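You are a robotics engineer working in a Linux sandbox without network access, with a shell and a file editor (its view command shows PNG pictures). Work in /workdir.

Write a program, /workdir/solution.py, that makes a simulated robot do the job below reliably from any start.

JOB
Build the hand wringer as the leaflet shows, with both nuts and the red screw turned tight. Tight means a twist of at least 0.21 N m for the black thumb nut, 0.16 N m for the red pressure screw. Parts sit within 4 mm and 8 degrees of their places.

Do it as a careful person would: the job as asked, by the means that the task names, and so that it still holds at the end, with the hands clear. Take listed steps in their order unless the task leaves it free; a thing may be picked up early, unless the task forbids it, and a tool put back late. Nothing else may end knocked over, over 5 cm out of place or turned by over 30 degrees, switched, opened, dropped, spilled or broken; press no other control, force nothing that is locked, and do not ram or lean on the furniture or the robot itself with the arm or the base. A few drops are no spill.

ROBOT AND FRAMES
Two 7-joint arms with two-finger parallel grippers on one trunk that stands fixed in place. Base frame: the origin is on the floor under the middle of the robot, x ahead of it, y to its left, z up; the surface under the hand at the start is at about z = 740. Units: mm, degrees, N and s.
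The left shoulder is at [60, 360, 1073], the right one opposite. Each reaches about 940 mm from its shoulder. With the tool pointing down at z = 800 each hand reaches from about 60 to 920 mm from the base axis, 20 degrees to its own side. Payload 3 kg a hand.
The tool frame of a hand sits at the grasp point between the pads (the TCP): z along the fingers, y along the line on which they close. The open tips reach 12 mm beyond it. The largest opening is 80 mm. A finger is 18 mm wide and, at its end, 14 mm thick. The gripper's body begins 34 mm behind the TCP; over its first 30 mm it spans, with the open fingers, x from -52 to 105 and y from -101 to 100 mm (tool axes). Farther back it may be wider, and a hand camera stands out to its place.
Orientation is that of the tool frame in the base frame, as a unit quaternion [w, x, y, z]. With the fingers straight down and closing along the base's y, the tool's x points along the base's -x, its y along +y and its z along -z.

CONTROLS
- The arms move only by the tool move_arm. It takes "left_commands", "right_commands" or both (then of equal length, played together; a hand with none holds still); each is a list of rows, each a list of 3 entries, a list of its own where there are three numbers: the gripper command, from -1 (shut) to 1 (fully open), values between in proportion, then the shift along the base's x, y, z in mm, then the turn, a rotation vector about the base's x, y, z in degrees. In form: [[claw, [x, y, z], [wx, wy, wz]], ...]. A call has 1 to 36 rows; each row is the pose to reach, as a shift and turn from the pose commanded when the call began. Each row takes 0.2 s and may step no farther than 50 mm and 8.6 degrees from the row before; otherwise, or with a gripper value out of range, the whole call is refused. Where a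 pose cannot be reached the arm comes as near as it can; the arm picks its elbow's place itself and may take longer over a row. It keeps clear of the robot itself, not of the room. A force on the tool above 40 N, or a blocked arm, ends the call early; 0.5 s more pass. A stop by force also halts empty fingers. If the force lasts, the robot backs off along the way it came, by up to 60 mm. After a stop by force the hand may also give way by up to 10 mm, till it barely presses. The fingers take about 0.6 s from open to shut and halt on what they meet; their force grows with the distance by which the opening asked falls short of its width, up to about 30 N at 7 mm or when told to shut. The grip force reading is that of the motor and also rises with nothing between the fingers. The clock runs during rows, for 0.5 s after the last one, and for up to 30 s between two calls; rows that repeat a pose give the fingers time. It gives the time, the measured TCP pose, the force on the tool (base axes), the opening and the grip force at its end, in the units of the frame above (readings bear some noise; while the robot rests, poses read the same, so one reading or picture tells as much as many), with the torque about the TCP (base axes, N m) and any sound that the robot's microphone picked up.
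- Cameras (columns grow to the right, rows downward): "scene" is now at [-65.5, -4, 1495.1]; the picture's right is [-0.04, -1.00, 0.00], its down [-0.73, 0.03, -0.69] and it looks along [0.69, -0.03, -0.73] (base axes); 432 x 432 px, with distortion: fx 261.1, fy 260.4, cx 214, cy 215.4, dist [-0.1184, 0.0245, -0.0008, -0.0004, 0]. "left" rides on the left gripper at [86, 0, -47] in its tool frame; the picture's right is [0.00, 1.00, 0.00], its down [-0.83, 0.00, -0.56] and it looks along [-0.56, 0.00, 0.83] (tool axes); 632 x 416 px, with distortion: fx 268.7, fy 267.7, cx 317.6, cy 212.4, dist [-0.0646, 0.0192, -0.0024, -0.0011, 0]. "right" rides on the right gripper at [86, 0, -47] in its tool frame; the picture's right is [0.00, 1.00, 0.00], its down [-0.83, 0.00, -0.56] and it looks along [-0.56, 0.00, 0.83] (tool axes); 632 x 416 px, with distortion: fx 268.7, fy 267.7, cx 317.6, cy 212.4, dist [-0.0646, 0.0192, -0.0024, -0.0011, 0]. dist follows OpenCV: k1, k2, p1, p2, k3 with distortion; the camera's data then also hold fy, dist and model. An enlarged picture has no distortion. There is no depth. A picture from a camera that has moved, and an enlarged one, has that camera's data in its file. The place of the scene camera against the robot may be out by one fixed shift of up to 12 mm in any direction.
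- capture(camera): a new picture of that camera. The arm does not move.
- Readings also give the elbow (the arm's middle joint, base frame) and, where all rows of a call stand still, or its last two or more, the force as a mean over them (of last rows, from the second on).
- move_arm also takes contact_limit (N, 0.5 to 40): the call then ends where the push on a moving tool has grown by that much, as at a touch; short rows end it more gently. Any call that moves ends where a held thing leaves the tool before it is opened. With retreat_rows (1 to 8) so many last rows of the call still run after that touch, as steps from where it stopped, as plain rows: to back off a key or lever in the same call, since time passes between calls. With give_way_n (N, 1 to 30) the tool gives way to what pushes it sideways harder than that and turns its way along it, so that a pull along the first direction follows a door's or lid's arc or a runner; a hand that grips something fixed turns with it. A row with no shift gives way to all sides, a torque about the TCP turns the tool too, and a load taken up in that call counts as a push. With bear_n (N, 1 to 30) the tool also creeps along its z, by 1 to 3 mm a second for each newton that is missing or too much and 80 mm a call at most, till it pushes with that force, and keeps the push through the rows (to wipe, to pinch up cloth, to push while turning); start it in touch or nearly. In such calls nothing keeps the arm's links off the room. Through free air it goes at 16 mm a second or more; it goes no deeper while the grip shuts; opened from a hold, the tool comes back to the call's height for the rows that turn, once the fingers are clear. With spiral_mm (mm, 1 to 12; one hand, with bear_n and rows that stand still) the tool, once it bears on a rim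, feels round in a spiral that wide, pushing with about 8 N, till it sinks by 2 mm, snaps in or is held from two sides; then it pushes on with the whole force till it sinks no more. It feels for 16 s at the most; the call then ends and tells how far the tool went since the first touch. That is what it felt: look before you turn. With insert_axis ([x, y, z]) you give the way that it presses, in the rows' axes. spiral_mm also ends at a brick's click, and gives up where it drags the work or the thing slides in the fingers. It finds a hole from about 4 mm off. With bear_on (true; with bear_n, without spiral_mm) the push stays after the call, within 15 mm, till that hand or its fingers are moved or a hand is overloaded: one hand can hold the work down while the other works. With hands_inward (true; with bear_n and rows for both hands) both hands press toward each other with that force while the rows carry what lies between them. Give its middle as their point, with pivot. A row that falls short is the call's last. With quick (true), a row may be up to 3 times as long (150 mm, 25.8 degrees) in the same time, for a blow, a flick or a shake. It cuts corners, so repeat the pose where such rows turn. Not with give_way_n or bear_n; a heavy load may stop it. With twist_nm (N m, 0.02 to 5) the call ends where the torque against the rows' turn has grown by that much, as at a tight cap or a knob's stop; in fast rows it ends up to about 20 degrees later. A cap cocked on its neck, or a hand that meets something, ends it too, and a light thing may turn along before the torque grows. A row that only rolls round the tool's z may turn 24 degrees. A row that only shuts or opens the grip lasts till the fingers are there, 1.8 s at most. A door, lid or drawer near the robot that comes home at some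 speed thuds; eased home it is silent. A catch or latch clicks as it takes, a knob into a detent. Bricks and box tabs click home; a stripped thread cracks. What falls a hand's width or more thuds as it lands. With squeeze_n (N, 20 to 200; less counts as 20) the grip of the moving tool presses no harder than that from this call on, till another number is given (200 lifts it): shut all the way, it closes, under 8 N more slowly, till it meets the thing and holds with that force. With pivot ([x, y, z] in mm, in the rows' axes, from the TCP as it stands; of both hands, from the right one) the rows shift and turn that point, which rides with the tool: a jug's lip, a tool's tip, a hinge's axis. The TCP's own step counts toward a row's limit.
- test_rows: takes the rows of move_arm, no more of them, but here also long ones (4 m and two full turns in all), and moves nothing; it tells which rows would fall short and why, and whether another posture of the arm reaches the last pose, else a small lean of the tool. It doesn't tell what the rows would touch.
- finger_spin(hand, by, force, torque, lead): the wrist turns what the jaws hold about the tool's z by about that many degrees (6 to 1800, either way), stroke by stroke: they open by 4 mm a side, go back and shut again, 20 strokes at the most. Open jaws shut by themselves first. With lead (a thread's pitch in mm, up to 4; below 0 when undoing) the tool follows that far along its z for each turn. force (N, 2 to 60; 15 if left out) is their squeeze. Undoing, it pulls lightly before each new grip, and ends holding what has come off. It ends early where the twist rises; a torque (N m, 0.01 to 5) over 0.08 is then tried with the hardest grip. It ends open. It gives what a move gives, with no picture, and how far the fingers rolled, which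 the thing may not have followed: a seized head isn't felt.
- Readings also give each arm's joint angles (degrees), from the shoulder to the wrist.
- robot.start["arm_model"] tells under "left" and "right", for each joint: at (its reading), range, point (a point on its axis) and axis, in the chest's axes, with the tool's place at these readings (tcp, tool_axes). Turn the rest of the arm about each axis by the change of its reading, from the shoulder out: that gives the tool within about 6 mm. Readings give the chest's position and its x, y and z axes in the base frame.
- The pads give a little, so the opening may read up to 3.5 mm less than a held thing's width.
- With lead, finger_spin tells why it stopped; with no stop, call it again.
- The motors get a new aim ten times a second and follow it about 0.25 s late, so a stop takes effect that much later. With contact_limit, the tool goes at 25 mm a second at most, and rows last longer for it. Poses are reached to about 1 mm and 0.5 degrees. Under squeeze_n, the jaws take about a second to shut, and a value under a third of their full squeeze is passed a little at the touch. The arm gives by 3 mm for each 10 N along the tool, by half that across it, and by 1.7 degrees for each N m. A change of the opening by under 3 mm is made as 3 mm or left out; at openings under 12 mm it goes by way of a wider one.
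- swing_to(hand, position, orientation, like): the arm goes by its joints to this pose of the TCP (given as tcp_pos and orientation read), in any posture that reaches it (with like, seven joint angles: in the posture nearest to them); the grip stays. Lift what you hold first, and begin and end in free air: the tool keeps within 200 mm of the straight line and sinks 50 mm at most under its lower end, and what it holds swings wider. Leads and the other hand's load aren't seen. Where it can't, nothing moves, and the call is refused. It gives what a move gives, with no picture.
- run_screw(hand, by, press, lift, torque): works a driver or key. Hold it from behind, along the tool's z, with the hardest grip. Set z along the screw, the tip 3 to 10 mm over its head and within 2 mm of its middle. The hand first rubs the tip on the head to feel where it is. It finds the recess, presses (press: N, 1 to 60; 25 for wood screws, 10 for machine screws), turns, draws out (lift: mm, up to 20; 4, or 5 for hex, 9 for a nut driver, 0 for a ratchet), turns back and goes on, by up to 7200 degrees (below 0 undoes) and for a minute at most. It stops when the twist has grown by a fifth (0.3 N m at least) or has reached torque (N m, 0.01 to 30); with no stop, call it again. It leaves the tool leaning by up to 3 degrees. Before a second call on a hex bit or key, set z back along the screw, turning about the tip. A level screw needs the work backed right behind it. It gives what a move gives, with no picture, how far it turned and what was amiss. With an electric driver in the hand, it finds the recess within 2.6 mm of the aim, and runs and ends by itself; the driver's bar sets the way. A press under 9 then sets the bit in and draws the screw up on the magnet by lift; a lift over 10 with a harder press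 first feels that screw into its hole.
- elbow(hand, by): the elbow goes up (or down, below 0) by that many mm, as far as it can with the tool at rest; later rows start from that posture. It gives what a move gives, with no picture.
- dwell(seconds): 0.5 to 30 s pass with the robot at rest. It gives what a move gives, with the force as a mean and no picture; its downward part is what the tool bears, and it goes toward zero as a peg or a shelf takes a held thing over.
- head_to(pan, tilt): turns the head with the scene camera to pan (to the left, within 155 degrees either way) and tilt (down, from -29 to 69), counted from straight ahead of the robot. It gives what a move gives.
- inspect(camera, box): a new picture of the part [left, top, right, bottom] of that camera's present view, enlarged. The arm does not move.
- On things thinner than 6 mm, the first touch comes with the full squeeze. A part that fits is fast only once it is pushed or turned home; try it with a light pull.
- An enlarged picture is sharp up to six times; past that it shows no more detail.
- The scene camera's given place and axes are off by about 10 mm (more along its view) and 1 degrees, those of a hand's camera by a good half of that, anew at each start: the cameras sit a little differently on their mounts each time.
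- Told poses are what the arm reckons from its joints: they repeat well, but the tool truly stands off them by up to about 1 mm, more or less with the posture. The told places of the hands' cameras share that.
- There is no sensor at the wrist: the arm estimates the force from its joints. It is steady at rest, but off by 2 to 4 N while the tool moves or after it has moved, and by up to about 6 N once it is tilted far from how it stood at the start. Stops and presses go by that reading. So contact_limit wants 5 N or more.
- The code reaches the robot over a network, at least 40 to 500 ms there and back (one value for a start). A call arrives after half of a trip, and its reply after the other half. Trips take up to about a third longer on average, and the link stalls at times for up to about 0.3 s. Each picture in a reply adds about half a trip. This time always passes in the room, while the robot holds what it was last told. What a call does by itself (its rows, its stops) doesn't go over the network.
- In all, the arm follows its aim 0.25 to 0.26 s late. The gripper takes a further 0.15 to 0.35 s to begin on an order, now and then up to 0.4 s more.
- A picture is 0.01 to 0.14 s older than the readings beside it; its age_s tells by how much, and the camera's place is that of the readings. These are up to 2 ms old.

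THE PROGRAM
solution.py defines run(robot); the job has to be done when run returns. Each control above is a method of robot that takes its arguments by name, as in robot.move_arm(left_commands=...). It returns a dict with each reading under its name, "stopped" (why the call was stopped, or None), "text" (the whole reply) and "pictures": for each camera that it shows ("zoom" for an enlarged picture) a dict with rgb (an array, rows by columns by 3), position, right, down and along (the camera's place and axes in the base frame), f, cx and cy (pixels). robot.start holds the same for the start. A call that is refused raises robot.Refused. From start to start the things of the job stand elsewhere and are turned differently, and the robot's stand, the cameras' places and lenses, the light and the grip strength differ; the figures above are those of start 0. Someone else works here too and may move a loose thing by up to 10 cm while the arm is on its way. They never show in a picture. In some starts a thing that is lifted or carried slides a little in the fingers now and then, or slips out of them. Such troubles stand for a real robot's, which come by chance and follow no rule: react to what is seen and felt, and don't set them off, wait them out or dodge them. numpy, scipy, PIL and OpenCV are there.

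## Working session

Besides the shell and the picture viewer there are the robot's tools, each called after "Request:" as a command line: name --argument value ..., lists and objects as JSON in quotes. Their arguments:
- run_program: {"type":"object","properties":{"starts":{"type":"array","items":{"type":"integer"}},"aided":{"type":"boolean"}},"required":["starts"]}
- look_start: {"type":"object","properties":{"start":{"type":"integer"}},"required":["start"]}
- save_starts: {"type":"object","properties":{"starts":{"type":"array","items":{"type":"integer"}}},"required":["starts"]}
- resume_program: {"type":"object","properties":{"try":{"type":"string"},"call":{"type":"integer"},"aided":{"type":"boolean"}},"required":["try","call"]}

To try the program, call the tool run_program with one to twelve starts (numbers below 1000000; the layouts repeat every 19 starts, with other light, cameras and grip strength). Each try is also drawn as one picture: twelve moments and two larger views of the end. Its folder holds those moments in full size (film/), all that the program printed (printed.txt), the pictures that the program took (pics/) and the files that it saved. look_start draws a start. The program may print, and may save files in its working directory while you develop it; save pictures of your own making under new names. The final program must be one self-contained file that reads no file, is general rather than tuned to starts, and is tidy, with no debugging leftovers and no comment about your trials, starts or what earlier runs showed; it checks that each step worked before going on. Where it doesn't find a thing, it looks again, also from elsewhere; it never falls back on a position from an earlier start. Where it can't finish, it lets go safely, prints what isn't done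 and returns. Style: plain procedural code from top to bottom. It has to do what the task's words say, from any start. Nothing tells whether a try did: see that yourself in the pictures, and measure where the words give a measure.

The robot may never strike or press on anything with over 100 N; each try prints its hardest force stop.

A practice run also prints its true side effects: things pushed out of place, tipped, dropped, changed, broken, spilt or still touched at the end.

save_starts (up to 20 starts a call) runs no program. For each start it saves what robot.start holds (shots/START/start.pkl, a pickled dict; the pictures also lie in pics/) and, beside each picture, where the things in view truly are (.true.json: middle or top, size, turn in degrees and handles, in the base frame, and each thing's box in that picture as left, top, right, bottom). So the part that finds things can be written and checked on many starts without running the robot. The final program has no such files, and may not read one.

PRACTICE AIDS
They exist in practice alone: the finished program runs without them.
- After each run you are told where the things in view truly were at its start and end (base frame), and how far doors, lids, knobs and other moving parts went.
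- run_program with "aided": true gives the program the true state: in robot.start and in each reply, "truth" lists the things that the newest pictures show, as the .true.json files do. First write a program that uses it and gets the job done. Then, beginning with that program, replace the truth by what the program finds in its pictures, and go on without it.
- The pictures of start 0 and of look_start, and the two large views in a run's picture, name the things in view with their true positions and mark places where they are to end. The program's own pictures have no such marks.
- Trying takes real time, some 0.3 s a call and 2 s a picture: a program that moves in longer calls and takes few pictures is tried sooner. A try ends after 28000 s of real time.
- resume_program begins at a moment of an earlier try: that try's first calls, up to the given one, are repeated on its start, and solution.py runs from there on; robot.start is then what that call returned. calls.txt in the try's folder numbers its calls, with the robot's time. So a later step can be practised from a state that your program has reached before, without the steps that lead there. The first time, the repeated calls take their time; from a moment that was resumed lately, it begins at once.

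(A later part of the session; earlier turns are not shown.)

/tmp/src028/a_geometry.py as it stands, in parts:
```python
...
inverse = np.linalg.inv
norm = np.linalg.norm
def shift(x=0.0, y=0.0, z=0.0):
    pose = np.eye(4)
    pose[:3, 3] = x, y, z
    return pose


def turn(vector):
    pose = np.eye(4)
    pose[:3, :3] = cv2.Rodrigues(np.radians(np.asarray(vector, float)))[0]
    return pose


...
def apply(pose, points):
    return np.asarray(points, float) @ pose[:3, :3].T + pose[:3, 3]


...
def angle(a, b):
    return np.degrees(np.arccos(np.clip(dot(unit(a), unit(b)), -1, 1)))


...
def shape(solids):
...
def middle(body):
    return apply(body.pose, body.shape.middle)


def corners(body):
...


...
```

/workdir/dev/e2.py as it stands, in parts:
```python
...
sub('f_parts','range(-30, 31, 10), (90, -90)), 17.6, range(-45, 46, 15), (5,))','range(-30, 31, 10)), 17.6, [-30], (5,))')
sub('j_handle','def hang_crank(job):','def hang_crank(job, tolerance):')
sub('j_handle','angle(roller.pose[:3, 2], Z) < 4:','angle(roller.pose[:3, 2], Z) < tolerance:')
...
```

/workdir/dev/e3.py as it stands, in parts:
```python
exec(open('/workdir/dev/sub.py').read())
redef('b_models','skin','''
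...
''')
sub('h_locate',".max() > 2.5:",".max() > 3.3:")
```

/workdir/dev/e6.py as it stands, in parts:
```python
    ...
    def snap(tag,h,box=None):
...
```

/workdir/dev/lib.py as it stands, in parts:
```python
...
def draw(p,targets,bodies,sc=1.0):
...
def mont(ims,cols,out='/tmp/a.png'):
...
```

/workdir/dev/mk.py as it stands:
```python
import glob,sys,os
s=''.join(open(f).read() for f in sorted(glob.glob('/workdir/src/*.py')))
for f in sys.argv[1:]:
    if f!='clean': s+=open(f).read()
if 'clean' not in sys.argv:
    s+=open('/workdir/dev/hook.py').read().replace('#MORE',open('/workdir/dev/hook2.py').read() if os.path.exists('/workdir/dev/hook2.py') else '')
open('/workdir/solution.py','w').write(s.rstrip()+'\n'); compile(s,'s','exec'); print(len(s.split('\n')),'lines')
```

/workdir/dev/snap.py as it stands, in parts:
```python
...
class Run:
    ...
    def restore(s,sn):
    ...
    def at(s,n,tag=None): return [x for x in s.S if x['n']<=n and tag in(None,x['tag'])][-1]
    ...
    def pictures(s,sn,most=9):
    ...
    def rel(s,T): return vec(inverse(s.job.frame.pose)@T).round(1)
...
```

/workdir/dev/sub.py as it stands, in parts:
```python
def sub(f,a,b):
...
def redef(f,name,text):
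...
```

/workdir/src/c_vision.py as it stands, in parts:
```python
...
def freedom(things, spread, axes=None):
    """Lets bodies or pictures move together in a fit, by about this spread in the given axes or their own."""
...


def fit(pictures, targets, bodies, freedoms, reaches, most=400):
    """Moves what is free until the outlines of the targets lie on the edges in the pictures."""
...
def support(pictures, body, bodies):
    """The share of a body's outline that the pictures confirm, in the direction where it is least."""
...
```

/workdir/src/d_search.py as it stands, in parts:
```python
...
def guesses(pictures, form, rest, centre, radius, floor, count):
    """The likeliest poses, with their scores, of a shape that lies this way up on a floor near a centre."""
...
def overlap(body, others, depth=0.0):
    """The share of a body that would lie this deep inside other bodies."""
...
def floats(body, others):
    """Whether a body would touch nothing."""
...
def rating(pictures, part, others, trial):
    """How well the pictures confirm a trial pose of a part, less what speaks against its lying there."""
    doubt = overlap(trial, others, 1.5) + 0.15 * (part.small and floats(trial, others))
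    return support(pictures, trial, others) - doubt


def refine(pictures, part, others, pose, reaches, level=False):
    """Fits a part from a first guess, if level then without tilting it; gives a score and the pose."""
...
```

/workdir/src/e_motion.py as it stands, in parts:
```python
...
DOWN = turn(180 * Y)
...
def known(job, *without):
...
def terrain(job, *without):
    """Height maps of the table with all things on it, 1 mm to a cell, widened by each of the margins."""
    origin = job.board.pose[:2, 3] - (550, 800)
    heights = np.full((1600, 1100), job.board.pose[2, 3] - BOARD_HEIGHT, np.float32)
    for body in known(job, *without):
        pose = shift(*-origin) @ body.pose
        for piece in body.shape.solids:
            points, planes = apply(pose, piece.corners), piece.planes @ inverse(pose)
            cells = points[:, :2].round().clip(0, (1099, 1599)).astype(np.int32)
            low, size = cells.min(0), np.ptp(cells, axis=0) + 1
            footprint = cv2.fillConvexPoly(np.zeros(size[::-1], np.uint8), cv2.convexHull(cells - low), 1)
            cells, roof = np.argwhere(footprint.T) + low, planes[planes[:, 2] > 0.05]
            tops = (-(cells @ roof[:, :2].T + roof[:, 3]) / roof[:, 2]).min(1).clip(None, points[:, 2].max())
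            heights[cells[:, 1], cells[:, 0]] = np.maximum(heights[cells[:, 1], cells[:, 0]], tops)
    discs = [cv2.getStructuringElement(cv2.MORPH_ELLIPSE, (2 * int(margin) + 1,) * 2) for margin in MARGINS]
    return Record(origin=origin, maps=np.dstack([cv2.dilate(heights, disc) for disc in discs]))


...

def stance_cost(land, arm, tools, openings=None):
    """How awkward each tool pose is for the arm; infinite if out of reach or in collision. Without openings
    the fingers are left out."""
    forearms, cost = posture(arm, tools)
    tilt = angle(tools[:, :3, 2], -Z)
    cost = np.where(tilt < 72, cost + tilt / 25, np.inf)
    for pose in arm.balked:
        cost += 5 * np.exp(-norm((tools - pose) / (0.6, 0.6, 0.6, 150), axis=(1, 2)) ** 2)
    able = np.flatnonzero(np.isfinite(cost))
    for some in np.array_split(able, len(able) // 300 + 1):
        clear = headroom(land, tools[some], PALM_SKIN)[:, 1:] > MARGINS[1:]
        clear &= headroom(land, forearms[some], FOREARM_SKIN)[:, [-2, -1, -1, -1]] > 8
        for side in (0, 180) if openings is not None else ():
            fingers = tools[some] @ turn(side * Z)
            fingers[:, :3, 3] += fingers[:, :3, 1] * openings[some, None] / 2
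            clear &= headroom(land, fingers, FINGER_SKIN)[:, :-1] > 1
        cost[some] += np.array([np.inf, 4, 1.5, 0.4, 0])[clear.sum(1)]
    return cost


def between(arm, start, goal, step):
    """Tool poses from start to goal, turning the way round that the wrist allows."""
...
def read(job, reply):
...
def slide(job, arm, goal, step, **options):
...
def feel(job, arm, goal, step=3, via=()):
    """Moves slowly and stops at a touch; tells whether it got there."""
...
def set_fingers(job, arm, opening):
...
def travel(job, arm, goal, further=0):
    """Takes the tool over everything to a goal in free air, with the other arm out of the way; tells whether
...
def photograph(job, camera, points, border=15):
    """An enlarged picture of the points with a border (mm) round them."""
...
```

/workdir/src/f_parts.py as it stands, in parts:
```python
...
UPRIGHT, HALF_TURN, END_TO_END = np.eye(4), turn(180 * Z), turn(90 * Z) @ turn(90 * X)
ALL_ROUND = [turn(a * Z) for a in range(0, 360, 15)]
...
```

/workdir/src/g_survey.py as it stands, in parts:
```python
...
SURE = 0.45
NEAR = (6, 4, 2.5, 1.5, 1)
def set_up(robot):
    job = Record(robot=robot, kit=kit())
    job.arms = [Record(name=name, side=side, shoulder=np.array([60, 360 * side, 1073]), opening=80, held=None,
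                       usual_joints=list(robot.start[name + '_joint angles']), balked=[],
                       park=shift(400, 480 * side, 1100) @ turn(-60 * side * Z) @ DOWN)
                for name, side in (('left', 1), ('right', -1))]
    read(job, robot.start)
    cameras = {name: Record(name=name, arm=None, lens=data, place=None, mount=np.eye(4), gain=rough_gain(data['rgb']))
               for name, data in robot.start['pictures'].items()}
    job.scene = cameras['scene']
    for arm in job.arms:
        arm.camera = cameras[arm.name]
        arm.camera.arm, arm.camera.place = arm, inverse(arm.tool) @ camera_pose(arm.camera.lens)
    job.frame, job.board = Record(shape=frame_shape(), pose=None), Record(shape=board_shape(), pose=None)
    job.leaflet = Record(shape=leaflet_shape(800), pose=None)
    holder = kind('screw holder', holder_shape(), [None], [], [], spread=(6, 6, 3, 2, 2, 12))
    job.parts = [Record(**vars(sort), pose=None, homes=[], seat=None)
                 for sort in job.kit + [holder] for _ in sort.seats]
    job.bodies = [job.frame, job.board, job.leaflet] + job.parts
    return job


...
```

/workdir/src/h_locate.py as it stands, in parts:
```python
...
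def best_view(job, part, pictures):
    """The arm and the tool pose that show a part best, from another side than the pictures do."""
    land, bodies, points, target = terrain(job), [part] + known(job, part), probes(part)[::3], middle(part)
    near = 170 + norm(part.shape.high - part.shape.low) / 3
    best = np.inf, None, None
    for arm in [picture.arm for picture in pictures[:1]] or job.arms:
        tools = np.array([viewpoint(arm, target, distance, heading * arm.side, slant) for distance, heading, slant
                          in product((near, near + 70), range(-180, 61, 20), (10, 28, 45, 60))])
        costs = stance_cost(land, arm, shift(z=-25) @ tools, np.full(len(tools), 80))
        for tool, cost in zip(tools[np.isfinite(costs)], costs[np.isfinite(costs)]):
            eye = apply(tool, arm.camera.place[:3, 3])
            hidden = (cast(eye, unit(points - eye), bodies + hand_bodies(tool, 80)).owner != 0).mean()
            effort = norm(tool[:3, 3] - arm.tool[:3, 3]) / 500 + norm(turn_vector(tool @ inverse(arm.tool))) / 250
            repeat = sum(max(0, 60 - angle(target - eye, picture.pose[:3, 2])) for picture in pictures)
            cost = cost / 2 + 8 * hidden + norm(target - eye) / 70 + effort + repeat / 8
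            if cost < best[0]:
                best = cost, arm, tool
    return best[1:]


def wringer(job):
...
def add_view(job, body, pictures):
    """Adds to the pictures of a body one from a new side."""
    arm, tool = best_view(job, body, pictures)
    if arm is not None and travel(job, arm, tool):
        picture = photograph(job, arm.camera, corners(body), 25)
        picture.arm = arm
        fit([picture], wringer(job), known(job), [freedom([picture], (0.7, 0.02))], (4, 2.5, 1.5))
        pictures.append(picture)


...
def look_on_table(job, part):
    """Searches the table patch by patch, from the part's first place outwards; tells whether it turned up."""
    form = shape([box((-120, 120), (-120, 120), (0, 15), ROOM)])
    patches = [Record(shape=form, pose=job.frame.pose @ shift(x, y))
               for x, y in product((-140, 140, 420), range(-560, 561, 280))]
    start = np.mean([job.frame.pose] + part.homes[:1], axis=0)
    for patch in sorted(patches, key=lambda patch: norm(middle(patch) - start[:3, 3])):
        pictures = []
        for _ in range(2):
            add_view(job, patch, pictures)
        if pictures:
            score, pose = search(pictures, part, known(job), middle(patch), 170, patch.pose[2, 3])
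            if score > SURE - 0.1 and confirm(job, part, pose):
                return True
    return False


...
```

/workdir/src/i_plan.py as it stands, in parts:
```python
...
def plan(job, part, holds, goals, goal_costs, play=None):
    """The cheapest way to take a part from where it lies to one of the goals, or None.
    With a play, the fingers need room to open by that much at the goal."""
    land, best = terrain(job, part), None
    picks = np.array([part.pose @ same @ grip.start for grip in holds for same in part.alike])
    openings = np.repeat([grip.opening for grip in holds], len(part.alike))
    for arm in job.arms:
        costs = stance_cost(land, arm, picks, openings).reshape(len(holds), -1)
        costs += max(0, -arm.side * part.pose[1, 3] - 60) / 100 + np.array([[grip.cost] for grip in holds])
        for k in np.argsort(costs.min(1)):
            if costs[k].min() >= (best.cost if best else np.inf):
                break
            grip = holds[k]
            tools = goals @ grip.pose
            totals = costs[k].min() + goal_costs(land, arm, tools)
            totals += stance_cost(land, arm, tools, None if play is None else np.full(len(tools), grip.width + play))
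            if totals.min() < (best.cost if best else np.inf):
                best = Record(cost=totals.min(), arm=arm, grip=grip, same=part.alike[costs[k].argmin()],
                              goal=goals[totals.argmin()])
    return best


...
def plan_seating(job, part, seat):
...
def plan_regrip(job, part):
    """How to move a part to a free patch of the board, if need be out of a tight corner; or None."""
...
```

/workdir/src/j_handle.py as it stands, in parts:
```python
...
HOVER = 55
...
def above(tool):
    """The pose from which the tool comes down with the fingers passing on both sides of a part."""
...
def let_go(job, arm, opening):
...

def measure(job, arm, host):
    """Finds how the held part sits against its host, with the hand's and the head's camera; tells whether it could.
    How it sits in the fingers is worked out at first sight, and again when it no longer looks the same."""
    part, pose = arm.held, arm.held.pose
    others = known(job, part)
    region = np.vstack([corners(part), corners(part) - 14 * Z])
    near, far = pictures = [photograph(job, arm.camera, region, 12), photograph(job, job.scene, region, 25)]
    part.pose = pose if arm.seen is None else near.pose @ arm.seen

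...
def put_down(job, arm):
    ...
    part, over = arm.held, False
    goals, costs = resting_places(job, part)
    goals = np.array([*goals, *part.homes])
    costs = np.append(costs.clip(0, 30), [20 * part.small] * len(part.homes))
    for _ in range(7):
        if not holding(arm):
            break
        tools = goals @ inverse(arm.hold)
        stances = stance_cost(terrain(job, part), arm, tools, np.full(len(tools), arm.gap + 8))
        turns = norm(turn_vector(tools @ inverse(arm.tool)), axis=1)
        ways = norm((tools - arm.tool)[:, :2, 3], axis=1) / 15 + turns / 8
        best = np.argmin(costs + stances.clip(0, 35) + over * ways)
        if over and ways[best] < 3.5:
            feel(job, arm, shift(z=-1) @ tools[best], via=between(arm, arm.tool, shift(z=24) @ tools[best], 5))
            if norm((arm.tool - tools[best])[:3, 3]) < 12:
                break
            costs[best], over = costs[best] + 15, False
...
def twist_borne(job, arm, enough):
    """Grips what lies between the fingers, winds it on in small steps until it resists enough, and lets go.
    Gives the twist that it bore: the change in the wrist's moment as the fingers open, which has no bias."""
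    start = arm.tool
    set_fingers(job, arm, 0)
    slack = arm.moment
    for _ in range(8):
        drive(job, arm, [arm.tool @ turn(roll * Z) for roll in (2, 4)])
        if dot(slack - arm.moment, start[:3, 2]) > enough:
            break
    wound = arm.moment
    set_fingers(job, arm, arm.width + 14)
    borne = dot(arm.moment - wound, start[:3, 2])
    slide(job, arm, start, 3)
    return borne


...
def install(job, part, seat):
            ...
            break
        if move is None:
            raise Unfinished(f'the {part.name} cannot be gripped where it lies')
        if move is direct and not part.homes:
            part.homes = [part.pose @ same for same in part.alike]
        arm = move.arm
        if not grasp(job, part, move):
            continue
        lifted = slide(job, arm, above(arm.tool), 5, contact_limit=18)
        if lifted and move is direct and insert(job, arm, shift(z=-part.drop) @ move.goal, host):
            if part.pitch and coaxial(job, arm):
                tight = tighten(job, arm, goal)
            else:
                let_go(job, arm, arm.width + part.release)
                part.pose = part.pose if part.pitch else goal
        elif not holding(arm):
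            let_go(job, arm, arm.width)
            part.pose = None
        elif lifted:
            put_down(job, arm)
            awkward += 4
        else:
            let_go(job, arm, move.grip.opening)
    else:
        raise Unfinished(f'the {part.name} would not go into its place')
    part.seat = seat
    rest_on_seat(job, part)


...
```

View /tmp/a.png

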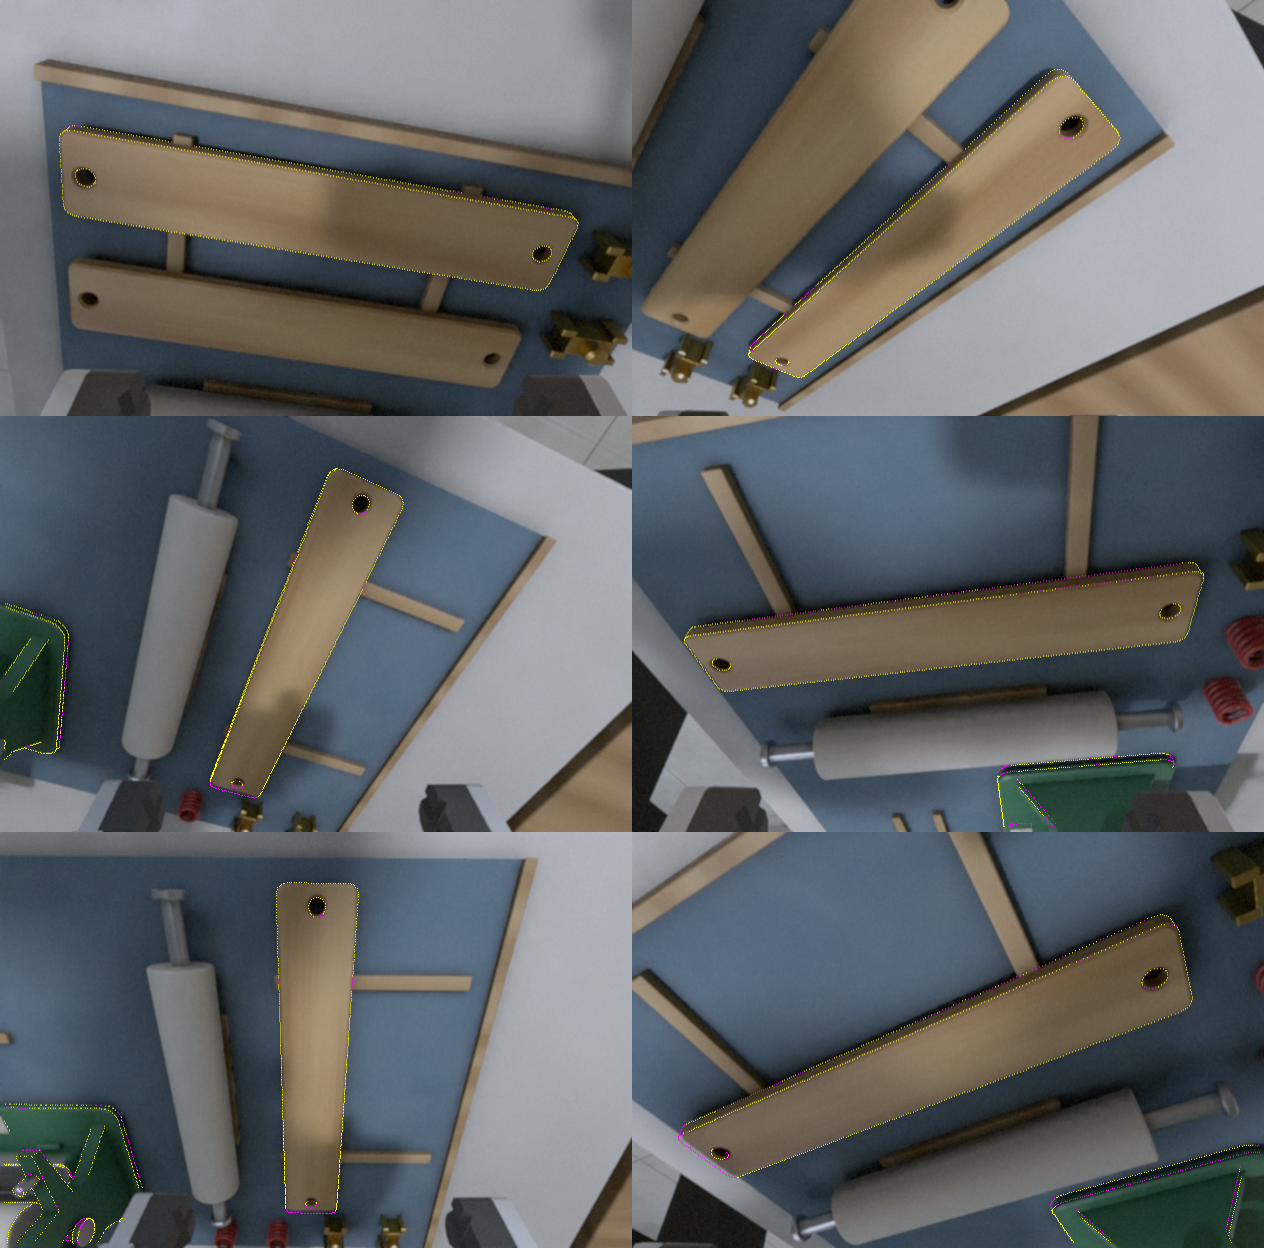

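```bash
cd /workdir && cat > dev/q5.py <<'E'
exec(open('/workdir/dev/snap.py').read())
r=Run('029_start309')
sn=r.at(151,'everywhere'); job,part,arm=r.restore(sn)
P=r.pictures(sn); print([p.n for p in P])
print([(p.name[:6],None if p.pose is None else r.rel(p.pose)[:3]) for p in job.parts][:5])
centre=apply(job.frame.pose, job.board.shape.middle + 270 * Y); floor=job.frame.pose[2,3]
others=known(job)
for s,pose in guesses(P,part.shape,UPRIGHT,centre,330,floor,6):
    ov=[overlap(Record(shape=part.shape,pose=shift(z=z)@pose),others) for z in (-9,0,6)]
    print(round(s,2),r.rel(pose),np.round(ov,2))
    for z in (0,6):
        sc,q=refine(P,part,others,shift(z=z)@pose,(10,7,4,2.5,1.5)); print('    ',z,round(sc,2),r.rel(q))
mont([cv2.resize(draw(p,[b for b in job.parts if b.pose is not None],known(job),1),(632,416)) for p in P[:3]],2)
E
OMP_NUM_THREADS=1 python3 dev/q5.py; grep stock runs/029_start309/log.txt | head -1
```

```text
[154, 156, 159, 164, 166, 169]
[('drip g', array([ 0.5,  0.9, 11.2])), ('crank ', array([ 0.4,  0.4, 77.8])), ('apron ', array([-95.3, 395.5,   6.3])), ('apron ', None), ('plain ', array([-89.9, 224.2,  20.6]))]
1.72 [-95.  314.   -0.4   0.    0.  -90. ] [1.   0.02 0.  ]
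     0 0.98 [-95.1 314.3   6.4  -0.1   0.1 -90. ]
     6 0.98 [-95.1 314.4   6.5  -0.1   0.1 -90. ]
1.69 [-95.  396.   -0.4   0.   -0.   90. ] [1.   0.24 0.85]
     0 0.4 [-95.5 396.7   5.   -0.   -0.   90. ]
     6 0.44 [-95.5 396.7   5.3  -0.   -0.   90. ]
1.05 [-195.   314.    -0.4    0.     0.   -90. ] [0.74 0.01 0.  ]
     0 0.21 [-182.6  314.4    8.    -0.8    0.8  -90.1]
     6 0.22 [-181.7  314.4    8.4   -0.9    0.9  -90.1]
0.92 [-309.   340.1   -0.4   -0.    -0.   180. ] [0. 0. 0.]
     0 0.32 [-326.4  344.7  -15.9   -0.3   -0.2 -179.9]
     6 0.32 [-325.9  344.6  -15.4    0.3    0.   180. ]
0.61 [-85.  354.   -0.4   0.   -0.   69. ] [1.   0.07 0.23]
     0 0.12 [-86.7 356.2   0.3  -1.7  -1.2  70.6]
     6 0.05 [-87.  355.7   3.1  -0.5  -0.4  70.9]
0.6 [-107.   352.    -0.4    0.    -0.   111. ] [1.   0.11 0.28]
     0 0.13 [-103.5  356.1    1.1    1.2    1.8  109.2]
     6 0.0 [-103.   355.5    4.9    0.2    0.3  108.9]
  75.8 #41 stock 114.1 [('drip gutt', [-91.0, -433.0, 0.0]), ('crank rol', [-150.0, 15.0, 22.0]), ('apron boa', [-95.0, 396.0, 6.0]), ('apron boa', [-96.0, 395.0, -0.0]), ('plain rol', [-90.0, 224.0, 21.0]), ('bearing b', [85.0, 338.0, -0.0]), ('bearing b', [85.0, 399.0, -1.0]), ('red sprin', [85.0, 278.0, 0.0]), ('red sprin', [85.0, 223.0, -0.0]), ('pressure ', [-90.0, -258.0, 5.0]), ('top bar', [-90.0, -341.0, 6.0]), ('thumb nut', [83.0, -245.0, -1.0]), ('thumb nut', [85.0, -339.0, -1.0]), ('pressure ', [35.0, -490.0, 24.0]), ('screw hol', [80.0, -429.0, -1.0])]
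```

View /tmp/a.png

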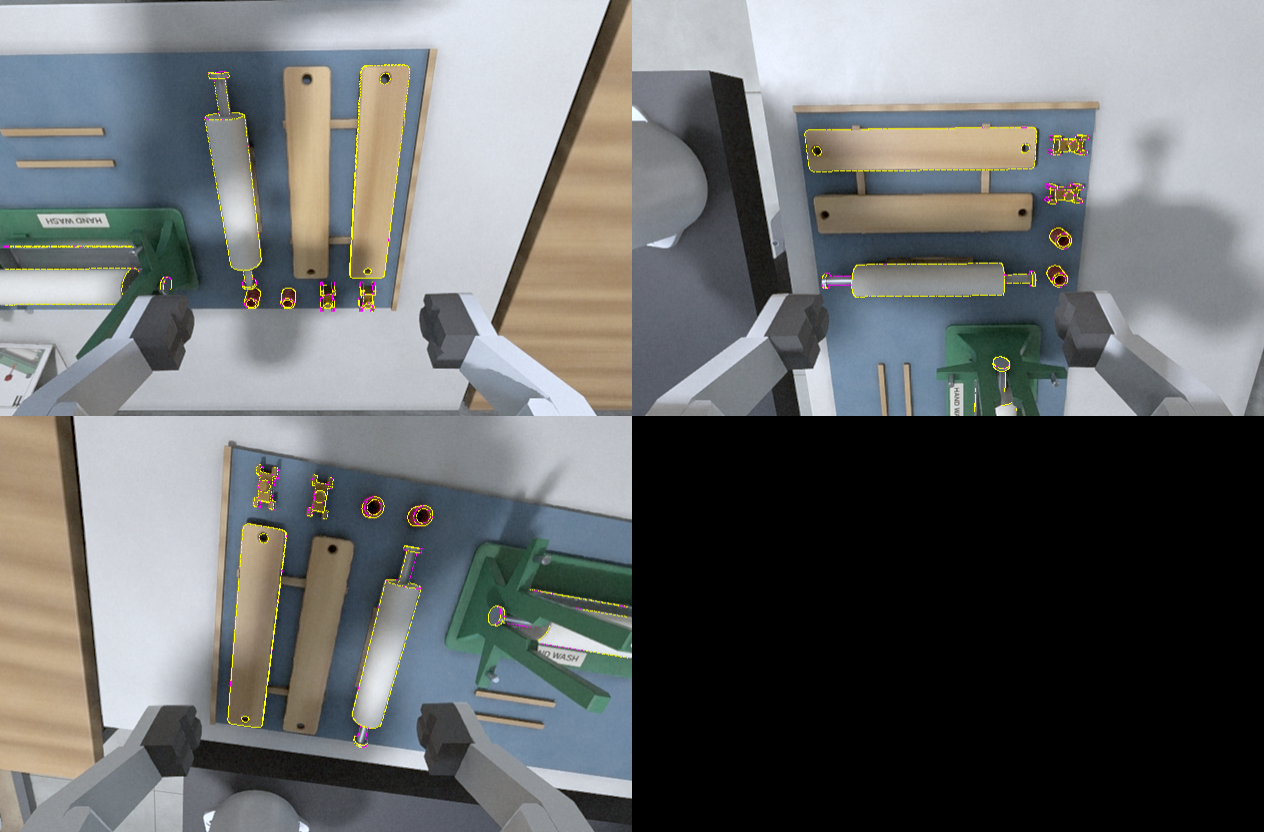

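```bash
cd /workdir && cat dev/sub.py; cat dev/p9.py; cp -r src /tmp/src_029; git -C /workdir status 2>/dev/null | head -2; cat > /tmp/e1.py <<'E'
exec(open('/workdir/dev/sub.py').read())
sub('d_search',"""    doubt = overlap(trial, others, 1.5) + 0.15 * (part.small and floats(trial, others))
""","""    twins = sum(other.shape is part.shape and norm(middle(other) - middle(trial)) < 12 for other in others)
    doubt = twins + overlap(trial, others, 1.5) + 0.15 * (part.small and floats(trial, others))
""")
E
head -20 dev/sub.py >/dev/null
```

```text
def sub(f,a,b):
    f='/workdir/'+(f if '/' in f else 'src/'+f+'.py'); s=open(f).read(); assert s.count(a)==1,(f,a,s.count(a)); open(f,'w').write(s.replace(a,b))
def redef(f,name,text):
    import re
    f='/workdir/'+(f if '/' in f else 'src/'+f+'.py'); s=open(f).read(); m=re.search(r'^def %s\(.*?(?=\n\n\n|\Z)'%name,s,re.S|re.M); assert m,name
    open(f,'w').write(s[:m.start()]+text.strip('\n')+(s[m.end():] or '\n'))
exec(open('/workdir/dev/snap.py').read())
import re
for name in sys.argv[1:]:
    r=Run(name); L=open(r.d+'/log.txt').read().split('\n'); out=[]
    for sn in r.S:
        if sn['tag']!='plan': continue
        job,part,arm=r.restore(sn)
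        k=sum(p.seat is not None for p in job.parts if p.name==part.name)
        m=plan_seating(job,part,job.frame.pose@part.seats[k])
        old=[l for l in L if '#%d plan'%sn['n'] in l][0]; old='N' if 'None' in old else re.search(r'(left|right) ([\d.]+)',old)[2]
        out.append('%s %s>%s'%(part.name.split()[1][:2],old,m and round(m.cost,1)))
    print(name[9:],*out,sep='|',flush=True)
```

```bash
cd /workdir && cat >> /tmp/e1.py <<'E'
sub('e_motion','''    """Height maps of the table with all things on it, 1 mm to a cell, widened by each of the margins."""''',
'''    """Height maps of the table with all things on it, 1 mm to a cell, widened by each of the margins,
    and how far ahead the hand may go without coming near the wall."""''')
sub('e_motion',"""    return Record(origin=origin, maps=np.dstack([cv2.dilate(heights, disc) for disc in discs]))
""","""    maps = np.dstack([cv2.dilate(heights, disc) for disc in discs])
    return Record(origin=origin, maps=maps, farthest=job.board.pose[0, 3] + 290)
""")
sub('e_motion',"""    tilt = angle(tools[:, :3, 2], -Z)
    cost = np.where(tilt < 72, cost + tilt / 25, np.inf)
""","""    tilt, ahead = angle(tools[:, :3, 2], -Z), tools[:, 0, 3] - 200 * tools[:, 0, 2].clip(None, 0)
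    cost = np.where((tilt < 72) & (ahead < land.farthest), cost + tilt / 25, np.inf)
""")
sub('h_locate',"""        fit([picture], wringer(job), known(job), [freedom([picture], (0.7, 0.02))], (4, 2.5, 1.5))
""","""        if np.all(np.abs(apply(inverse(job.frame.pose), middle(body))) < job.frame.shape.high + 30):
            fit([picture], wringer(job), known(job), [freedom([picture], (0.7, 0.02))], (4, 2.5, 1.5))
""")
sub('h_locate','''    """Adds to the pictures of a body one from a new side."""''','''    """Adds to the pictures of a body one from a new side. At the wringer, the picture is lined up with that."""''')
sub('h_locate',"product((-140, 140, 420), range(-560, 561, 280))","product((-150, 80, 300), range(-500, 501, 250))")
sub('h_locate',"middle(patch), 170, patch","middle(patch), 140, patch")
sub('i_plan',"""    openings = np.repeat([grip.opening for grip in holds], len(part.alike))
    for arm in job.arms:
        costs = stance_cost(land, arm, picks, openings).reshape(len(holds), -1)
""","""    openings = np.repeat([(grip.opening, grip.width) for grip in holds], len(part.alike), axis=0)
    for arm in job.arms:
        costs = stance_cost(land, arm, picks, *openings.T).reshape(len(holds), -1)
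""")
sub('i_plan',"""            totals += stance_cost(land, arm, tools, None if play is None else np.full(len(tools), grip.width + play))
""","""            totals += stance_cost(land, arm, tools, *([] if play is None else [grip.width + play]))
""")
sub('e_motion','''def stance_cost(land, arm, tools, openings=None):
    """How awkward each tool pose is for the arm; infinite if out of reach or in collision. Without openings
    the fingers are left out."""''','''def stance_cost(land, arm, tools, *openings):
    """How awkward each tool pose is for the arm; infinite if out of reach or in collision. The fingers are
    checked at each of the openings."""''')
sub('e_motion',"""        for side in (0, 180) if openings is not None else ():
            fingers = tools[some] @ turn(side * Z)
            fingers[:, :3, 3] += fingers[:, :3, 1] * openings[some, None] / 2
""","""        for side, opening in product((0, 180), openings):
            fingers = tools[some] @ turn(side * Z)
            fingers[:, :3, 3] += fingers[:, :3, 1] * np.resize(opening, len(tools))[some, None] / 2
""")
sub('h_locate',"np.full(len(tools), 80))","80)")
sub('j_handle',"np.full(len(tools), arm.gap + 8))","arm.gap + 8)")
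sub('g_survey',"pose=None, homes=[], seat=None)","pose=None, homes=[], seat=None, doubted=np.zeros(3))")
redef('j_handle','grasp','''
def still_there(job, arm, part):
    """Checks from just above that a part has not been moved, and corrects its place a little. A doubt is dropped
    if the part has since been found again at the same spot."""
    picture = photograph(job, arm.camera, corners(part), 12)
    trial = Record(shape=part.shape, pose=part.pose)
    sliding = freedom([trial], (3, 3, 0.02, 0.01, 0.01, 2), shift(*middle(part)))
    fit([picture], [trial], known(job, part), [sliding], NEAR)
    if support([picture], trial, known(job, part)) > SURE / 2 and norm(middle(trial) - middle(part)) < 5:
        part.pose = trial.pose
        return True
    earlier, part.doubted = part.doubted, middle(part)
    return norm(part.doubted - earlier) < 2.5


def grasp(job, part, move):
    """Comes down on a part and closes the fingers; tells whether it is held."""
    arm, grip = move.arm, move.grip
    arm.opening = grip.opening
    if travel(job, arm, above(part.pose @ move.same @ grip.start), HOVER) and still_there(job, arm, part):
        tool = part.pose @ move.same @ grip.start
        feel(job, arm, tool, via=between(arm, arm.tool, above(tool), 5))
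        if norm(arm.tool[:3, 3] - tool[:3, 3]) < 3:
            set_fingers(job, arm, 0)
            if abs(arm.gap - grip.width) < 4:
                arm.held, arm.hold, arm.width, arm.seen = part, inverse(grip.pose), arm.gap, None
                part.pose = part.pose @ move.same
                return True
        arm.balked.append(tool)
        let_go(job, arm, grip.opening)
    arm.opening = 80
    return False
''')
sub('j_handle',"""        lifted = slide(job, arm, above(arm.tool), 5, contact_limit=18)
""","""        start = arm.tool
        lifted = slide(job, arm, above(start), 5, contact_limit=18)
""")
sub('j_handle',"""        else:
            let_go(job, arm, move.grip.opening)
    else:""","""        else:
            feel(job, arm, start)
            arm.balked.append(start)
            let_go(job, arm, move.grip.opening)
    else:""")
E
python3 /tmp/e1.py && grep -n "stance_cost" src/*.py && (OMP_NUM_THREADS=1 python3 dev/p9.py 029_start30{0,1,3,4,5} > /tmp/o1 & OMP_NUM_THREADS=1 python3 dev/p9.py 029_start3{06,07,08,09,10,11} > /tmp/o2; wait; cat /tmp/o1 /tmp/o2)
```

```text
src/e_motion.py:84:def stance_cost(land, arm, tools, *openings):
src/h_locate.py:11:        costs = stance_cost(land, arm, shift(z=-25) @ tools, 80)
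src/i_plan.py:10:        costs = stance_cost(land, arm, picks, *openings.T).reshape(len(holds), -1)
src/i_plan.py:18:            totals += stance_cost(land, arm, tools, *([] if play is None else [grip.width + play]))
src/i_plan.py:27:    return np.max([stance_cost(land, arm, tools @ turn(a * Z)) for a in (0, 60, 120, 180)], axis=0)
src/j_handle.py:111:    able = np.isfinite(stance_cost(terrain(job, part), arm, tools))
src/j_handle.py:152:        stances = stance_cost(terrain(job, part), arm, tools, arm.gap + 8)
300|gu 2.2>2.2|ro 3.2>3.2|bo 3.6>3.6|bo 2.6>2.6|ro 4.0>4.0|bl 5.0>5.0|bl 5.1>5.1|sp 2.6>2.6|sp 8.8>8.8|be 6.4>6.4|ba 1.2>1.2|nu 0.6>0.6|nu 7.0>11.3|nu N>None
301|gu 1.2>1.2|ro 3.2>3.2|bo 3.5>3.5|bo 3.4>3.4|ro 4.0>4.0|bl 5.0>5.0|bl 5.1>5.1|sp 2.6>2.6|sp 8.8>8.8|be 1.7>1.7|ba 1.3>1.3|nu 0.7>0.7|nu 0.7>0.7|sc N>None|sc 5.8>5.8
303|gu 2.0>2.0|ro 3.1>3.1|bo 1.4>1.4|bo 1.0>1.0|ro 2.7>2.7|bl 5.0>5.0|bl 5.1>5.1|sp N>None|sp 2.6>2.6|sp 2.6>2.6|be 2.6>2.6|be 2.7>2.7|ba 0.2>0.2|nu 2.3>2.3|nu 5.7>5.7|sc N>None|sc 6.7>6.7
304|gu 1.2>1.2|ro 3.2>3.2|bo 2.6>2.6|bo 3.4>3.4|ro 5.1>5.1|bl 5.0>5.0|bl 5.1>5.1|sp 2.6>2.6|sp 7.5>7.5|be 1.6>1.6|ba 1.3>1.3|nu 4.5>4.5|nu 0.9>0.9|sc 0.3>0.3
305|gu 2.2>2.2|ro 3.2>3.2|ro 2.8>2.8|bo 3.0>3.0|bo 3.4>3.4|ro 4.0>4.0|bl 5.0>5.0|bl 5.0>5.0|bl 6.4>6.4|sp 2.6>2.6|sp 2.6>2.6|sp 8.8>8.8|sp 2.6>2.6|be 1.7>1.7|ba 1.3>1.3|nu 9.4>9.4|nu 2.1>2.1|sc 0.3>0.3
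306|gu 1.6>1.6|ro 3.2>3.2|bo 2.6>2.6|bo 2.4>2.4|ro 2.7>2.7|bl 5.1>5.1|bl 5.1>5.1|sp 2.6>2.6|sp 3.9>3.9|be 1.7>1.7|ba 1.3>1.3|nu 3.1>3.1|nu 3.6>3.6|sc 0.3>0.3
307|gu 0.6>0.6|ro 3.1>3.1|bo 1.4>1.4|bo 1.0>1.0|ro 2.7>2.7|bl 5.5>5.5|bl 5.1>5.1|sp 3.1>3.1|sp N>None|sp 2.6>2.6|be 1.0>1.0|ba 0.2>0.2|nu 11.4>11.4|nu 1.4>1.4|nu 2.1>2.1|sc 0.2>0.2
308|gu 3.1>3.1|ro 3.1>3.1|bo 1.4>1.4|bo 1.0>1.0|ro 2.7>2.7|bl 5.4>5.4|bl 5.1>5.1|sp 3.0>3.0|sp 7.4>7.4|be 1.0>1.0|ba 0.1>0.1|nu 0.7>0.7|nu 4.4>4.4|sc 0.3>0.2
309|gu 1.3>1.3|ro 3.2>3.2|bo 3.4>3.4|bo 3.4>3.4|ro 4.0>4.0|bl 5.0>5.0|bl 5.1>5.1|sp 2.6>2.6|sp 7.5>7.5|be 1.6>1.6|ba 1.3>1.3|nu 4.4>4.4|nu 0.7>0.7|sc N>None|sc 6.1>6.1|sc 4.5>4.5
310|gu 0.6>0.6|ro 3.1>3.1|bo 1.7>1.7|bo 1.0>1.0|ro 3.8>3.8|bl 5.5>5.5|bl 5.1>5.1|sp 3.1>3.1|sp N>None|sp 2.6>2.6|be 1.0>1.0|ba 0.2>0.2|nu 6.6>6.6|nu 5.5>5.5|nu 0.7>0.7|sc N>None|sc 7.0>7.0
311|gu 0.6>0.6|ro 3.1>3.1|bo 1.0>1.0|bo 1.4>1.4|ro 2.7>2.7|bl 5.0>5.0|bl 5.1>5.1|sp 2.6>2.6|sp N>None|sp 2.7>2.7|be 1.1>1.1|ba 0.2>0.2|nu N>None|nu 1.3>1.3|nu 4.7>4.7|sc N>None|sc 5.1>5.1
```

```bash
cd /workdir && python3 - <<'E'
exec(open('/workdir/dev/sub.py').read())
sub('j_handle',"""                part.pose = part.pose @ move.same
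""","")
E
cat dev/res.py; cat > dev/q6.py <<'E'
exec(open('/workdir/dev/snap.py').read())
r=Run('029_start300')
sn=r.at(566,'plan'); job,part,arm=r.restore(sn)
print('crank',r.rel(job.parts[1].pose))
base=part.pose
for dx in (0,-2,-4,-7,-10,-15):
    part.pose=shift(x=dx)@base
    for f in (lambda:plan_seating(job,part,job.frame.pose@part.seats[1]),lambda:plan_regrip(job,part)):
        m=f()
        print(dx,m and (m.arm.name,round(m.cost,1),m.grip.width,m.grip.opening,r.rel(part.pose@m.same@m.grip.start@DOWN),(part.pose@m.same@m.grip.start)[:3,2]))
E
OMP_NUM_THREADS=1 python3 dev/q6.py
```

```text
# res.py run n tag nkinds : builds a solution.py that goes on from a snapshot; resume at the printed call
exec(open('/workdir/dev/snap.py').read())
r=Run(sys.argv[1]); sn=r.at(int(sys.argv[2]),sys.argv[3]); st=dict(r.R[0][2]); st['pictures']={c:dict(p,rgb=p['rgb'].shape) for c,p in st['pictures'].items()}
def plain(x):
    if isinstance(x,np.ndarray): return 'np.array(%r)'%x.tolist()
    if isinstance(x,dict): return '{'+','.join('%r:%s'%(k,plain(v)) for k,v in x.items())+'}'
    if isinstance(x,(list,tuple)): return '['+','.join(map(plain,x))+']'
    return repr(x.item() if isinstance(x,np.generic) else x)
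open('/tmp/res.py','w').write('''
_sn,_st=%s,%s
_su=set_up
def set_up(robot):
    for p in _st['pictures'].values(): p['rgb']=np.full(p['rgb'],128,np.uint8)
    job=_su(Record(start=_st)); job.robot=robot; return job
def get_to_know(job):
    sn=_sn
    for b,p in zip(job.bodies,sn['poses']): b.pose=p
    for b,p in zip(job.parts,sn['seats']): b.seat=p
    job.leaflet.shape=leaflet_shape(sn['leaf'])
    for a,v in zip(job.arms,sn['arms']): vars(a).update(v)
    for c,v in zip((job.scene,job.arms[0].camera,job.arms[1].camera),sn['cams']): c.mount,c.gain,c.place=v
    order(job,'dwell',seconds=0.5)
    for k in job.kit: k.seats=k.seats[sum(p.seat is not None for p in job.parts if p.name==k.name):]
    job.kit=[k for k in job.kit if k.seats][:%s]
'''%(plain(sn),plain(st),sys.argv[4]))
os.system('python3 /workdir/dev/mk.py /tmp/res.py'); print('snapshot at',sn['n'],r.R[sn['n']][2].get('time_s'))
crank [  0.5  -0.4  77.8  -0.2 -10.8   0.1]
0 ('right', np.float64(11.3), 27.5, 59.5, array([  27.4, -218.7,   16.3,   12. ,   38.8,  -33. ]), array([-0.53,  0.36, -0.77]))
0 ('right', np.float64(13.1), 27.5, 59.5, array([  27.4, -218.7,   16.3,   12. ,   38.8,  -33. ]), array([-0.53,  0.36, -0.77]))
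-2 ('right', np.float64(13.8), 27.5, 59.5, array([  25.4, -218.7,   16.3,   12. ,   38.8,  -33. ]), array([-0.53,  0.36, -0.77]))
-2 ('right', np.float64(15.6), 27.5, 59.5, array([  25.4, -218.7,   16.3,   12. ,   38.8,  -33. ]), array([-0.53,  0.36, -0.77]))
-4 None
-4 ('right', np.float64(16.8), 27.5, 59.5, array([  14.1, -209.9,   17.1,   27. ,   27.6,  -84. ]), array([-0.02,  0.57, -0.82]))
-7 ('right', np.float64(12.9), 27.5, 59.5, array([  12. , -211.2,   17.5,   26.3,  -21.8,   98. ]), array([-0.09,  0.49, -0.87]))
-7 ('right', np.float64(16.0), 27.5, 59.5, array([  12. , -211.2,   17.5,   26.3,  -21.8,   98. ]), array([-0.09,  0.49, -0.87]))
-10 ('right', np.float64(17.8), 27.5, 59.5, array([   8. , -211. ,   16.3,   32.8,   30.4,  -90.2]), array([ 0.05,  0.64, -0.77]))
-10 ('right', np.float64(19.4), 27.5, 59.5, array([   8.2, -209.1,   17. ,   32.8,   30.4,  -90.2]), array([ 0.05,  0.64, -0.77]))
-15 None
-15 ('right', np.float64(16.2), 27.5, 35.5, array([  14.1, -210.7,   20.1,   25.5,   28.4,  -84.2]), array([-0.04,  0.57, -0.82]))
```

```bash
cd /workdir && python3 - <<'E'
exec(open('/workdir/dev/sub.py').read())
sub('j_handle','''def measure(job, arm, host):''','''def lift(job, arm):
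    """Lifts the held part, first drawing it aside if something hangs over it; tells whether it came free."""
    part, rises = arm.held, np.outer((8, 16, 24, 32), Z)

    def blocked(*steps):
        trials = [Record(shape=part.shape, pose=shift(*step) @ arm.tool @ arm.hold) for step in steps]
        return max(overlap(trial, known(job, part), 1) for trial in trials)

    if blocked(*rises) > blocked(Z) + 0.04:
        ways = [apply(spin, (22, 0, 1)) for spin in ALL_ROUND]
        tools = np.array([shift(*way) @ arm.tool for way in ways])
        stances = stance_cost(terrain(job, part), arm, tools, arm.gap).clip(0, 30)
        feel(job, arm, tools[np.argmin(stances + [200 * blocked(way / 2, way, *way + rises) for way in ways])])
    start = arm.tool
    if slide(job, arm, above(start), 5, contact_limit=18):
        return True
    feel(job, arm, start)
    arm.balked.append(start)
    return False


def measure(job, arm, host):''')
sub('j_handle',"""        start = arm.tool
        lifted = slide(job, arm, above(start), 5, contact_limit=18)
""","""        lifted = lift(job, arm)
""")
sub('j_handle',"""            feel(job, arm, start)
            arm.balked.append(start)
            let_go(job, arm, move.grip.opening)
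""","""            let_go(job, arm, move.grip.opening)
""")
E
cat > dev/q7.py <<'E'
exec(open('/workdir/dev/snap.py').read())
log=[]
def feel(job,arm,goal,*a,**k): log.append((goal-arm.tool)[:3,3].round()); return True
def slide(*a,**k): return True
def test(r,job,part,tag):
    k=sum(p.seat is not None for p in job.parts if p.name==part.name)
    m=plan_seating(job,part,job.frame.pose@part.seats[k])
    if m is None or m.cost>11: m=plan_regrip(job,part) or m
    if m is None: print(r.name,tag,part.name,'None'); return
    arm=m.arm; arm.tool=part.pose@m.same@m.grip.start; arm.hold=inverse(m.grip.pose); arm.held=part; arm.gap=m.grip.width
    log.clear(); lift(job,arm); arm.held=None
    if log or tag<=0: print(r.name,tag,part.name,r.rel(part.pose),r.rel(arm.tool@arm.hold)[:3],log,flush=True)
if sys.argv[1]=='x':
    r=Run('029_start300'); sn=r.at(566,'plan')
    for dx in (0,-2,-4,-7,-10,-15):
        job,part,arm=r.restore(sn); part.pose=shift(x=dx)@part.pose; test(r,job,part,dx)
for name in sys.argv[2:]:
    r=Run(name)
    for sn in r.S:
        if sn['tag']=='plan':
            job,part,arm=r.restore(sn); test(r,job,part,sn['n'])
E
(OMP_NUM_THREADS=1 timeout 560 python3 dev/q7.py x 029_start30{0,1,3,4,5} 026_start2{00,08,12,13,14} > /tmp/o1 2>&1 & OMP_NUM_THREADS=1 timeout 560 python3 dev/q7.py - 029_start3{06,07,08,09,10,11} 026_start2{15,16,17,18,23,35} > /tmp/o2 2>&1; wait; cat /tmp/o1 /tmp/o2)
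```

```text
029_start300 0 thumb nut [  29.4 -206.7    0.7   -0.    -0.   -94.4] [  23.1 -215.8    0.7] [array([ 11., -19.,   1.])]
029_start300 -2 thumb nut [  27.4 -206.7    0.7   -0.    -0.   -94.4] [  21.1 -215.8    0.7] [array([ 11., -19.,   1.])]
029_start300 -4 thumb nut [  25.4 -206.7    0.7   -0.    -0.   -94.4] [  14.  -205.9    0.7] [array([  6., -21.,   1.])]
029_start300 -7 thumb nut [  22.4 -206.7    0.7   -0.    -0.   -94.4] [  11.6 -208.8    0.7] [array([ 11., -19.,   1.])]
029_start300 -10 thumb nut [  19.4 -206.7    0.7   -0.    -0.   -94.4] [   8.4 -205.9    0.7] [array([  0., -22.,   1.])]
029_start300 -15 thumb nut [  14.4 -206.8    0.7   -0.    -0.   -94.4] [  13.5 -206.7    0.7] [array([22.,  0.,  1.])]
029_start300 566 thumb nut [  29.4 -206.7    0.7   -0.    -0.   -94.4] [  23.1 -215.8    0.7] [array([ 11., -19.,   1.])]
```

```bash
cd /workdir && echo "_wrap('lift',lambda r,job,arm:r or log('LIFT FAILED'))" >> dev/hook2.py && cat dev/S && OMP_NUM_THREADS=1 python3 dev/res.py 029_start300 566 plan 1
```

```text
#!/bin/bash
# one line per try
for d in /workdir/runs/$1_start*; do n=$(basename $d); echo -n "${n#*start}: "; /workdir/dev/F $n | awk '/ crank [-0-9]/{printf "c%s ", $4} /plan .* None/{printf "N "} /grasp True 17/{printf "g "} /grasp False/{printf "GF "} /insert False/{printf "IF "} /DONE/{printf "%s|", substr($5,1,2)} /measure False/{printf "MF "} /look.*False/{printf "LF "} /put down/{printf "PD "} /left the tool/{printf "SLIP "} /FAILED/{printf "TF "} /swing/{printf "SW "} /borne/{b=$4; k++} /tighten/{printf "%s%d:%s ", substr($4,1,1),k,b; k=0} /Traceback/{printf "EXC "} /end cpu/{printf " t%d",$1} END{print ""}'; done
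1777 lines
snapshot at 566 None
```

Request:
resume_program --try "029_start300" --call 566

```text
start 300: the program ran to its end; ended at 1492 s after 169 calls; force stops 0; side effects: none; picture: runs/030_start300/film.png
truly, at the start (base frame, mm): drip gutter middle [425.0, -435.0, 761.0], turned 0.0 degrees; crank roller middle [344.0, -22.0, 765.0], turned -90.0 degrees; plain roller middle [425.0, 226.0, 770.0], turned 0.0 degrees; bearing block middle [600.0, 400.0, 764.0], turned -90.0 degrees; red spring middle [600.0, 280.0, 761.0], turned -90.0 degrees; apron board middle [420.0, 315.0, 759.0], turned 0.0 degrees; bearing block middle [600.0, 340.0, 764.0], turned -90.0 degrees; red spring middle [600.0, 225.0, 761.0], turned -90.0 degrees; apron board middle [420.0, 397.0, 759.0], turned 0.0 degrees; black pressure beam middle [403.0, -270.0, 761.0], turned 180.0 degrees; green top bar middle [425.0, -342.0, 766.0], turned 0.0 degrees; black thumb nut middle [543.0, -208.0, 756.0], turned 131.0 degrees; black thumb nut middle [600.0, -340.0, 756.0], turned -90.0 degrees; red pressure screw middle [581.0, -482.0, 775.0], turned 4.0 degrees; wringer leaflet middle [798.0, -260.0, 873.0], turned -89.0 degrees; wringer frame middle [515.0, 0.0, 860.0], turned -90.0 degrees
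truly, at the end (base frame, mm): drip gutter middle [515.0, 1.0, 772.0], turned 90.0 degrees; crank roller middle [516.0, -38.0, 805.0], turned -90.0 degrees; plain roller middle [516.0, 0.0, 869.0], turned 90.0 degrees; bearing block middle [516.0, 128.0, 890.0], turned 90.0 degrees; red spring middle [514.0, -128.0, 907.0], turned -73.0 degrees; apron board middle [576.0, 1.0, 838.0], turned -90.0 degrees; bearing block middle [516.0, -128.0, 890.0], turned -90.0 degrees; red spring middle [515.0, 129.0, 907.0], turned -144.0 degrees; apron board middle [453.0, 0.0, 838.0], turned -90.0 degrees; black pressure beam middle [514.0, 2.0, 925.0], turned -90.0 degrees; green top bar middle [516.0, 1.0, 956.0], turned 90.0 degrees; black thumb nut middle [493.0, -128.0, 968.0], turned -51.0 degrees; black thumb nut middle [537.0, 128.0, 968.0], turned -30.0 degrees; red pressure screw middle [581.0, -482.0, 775.0], turned 3.0 degrees; screw holder middle [595.0, -430.0, 769.0], turned -90.0 degrees
Not done: pressure screw
```

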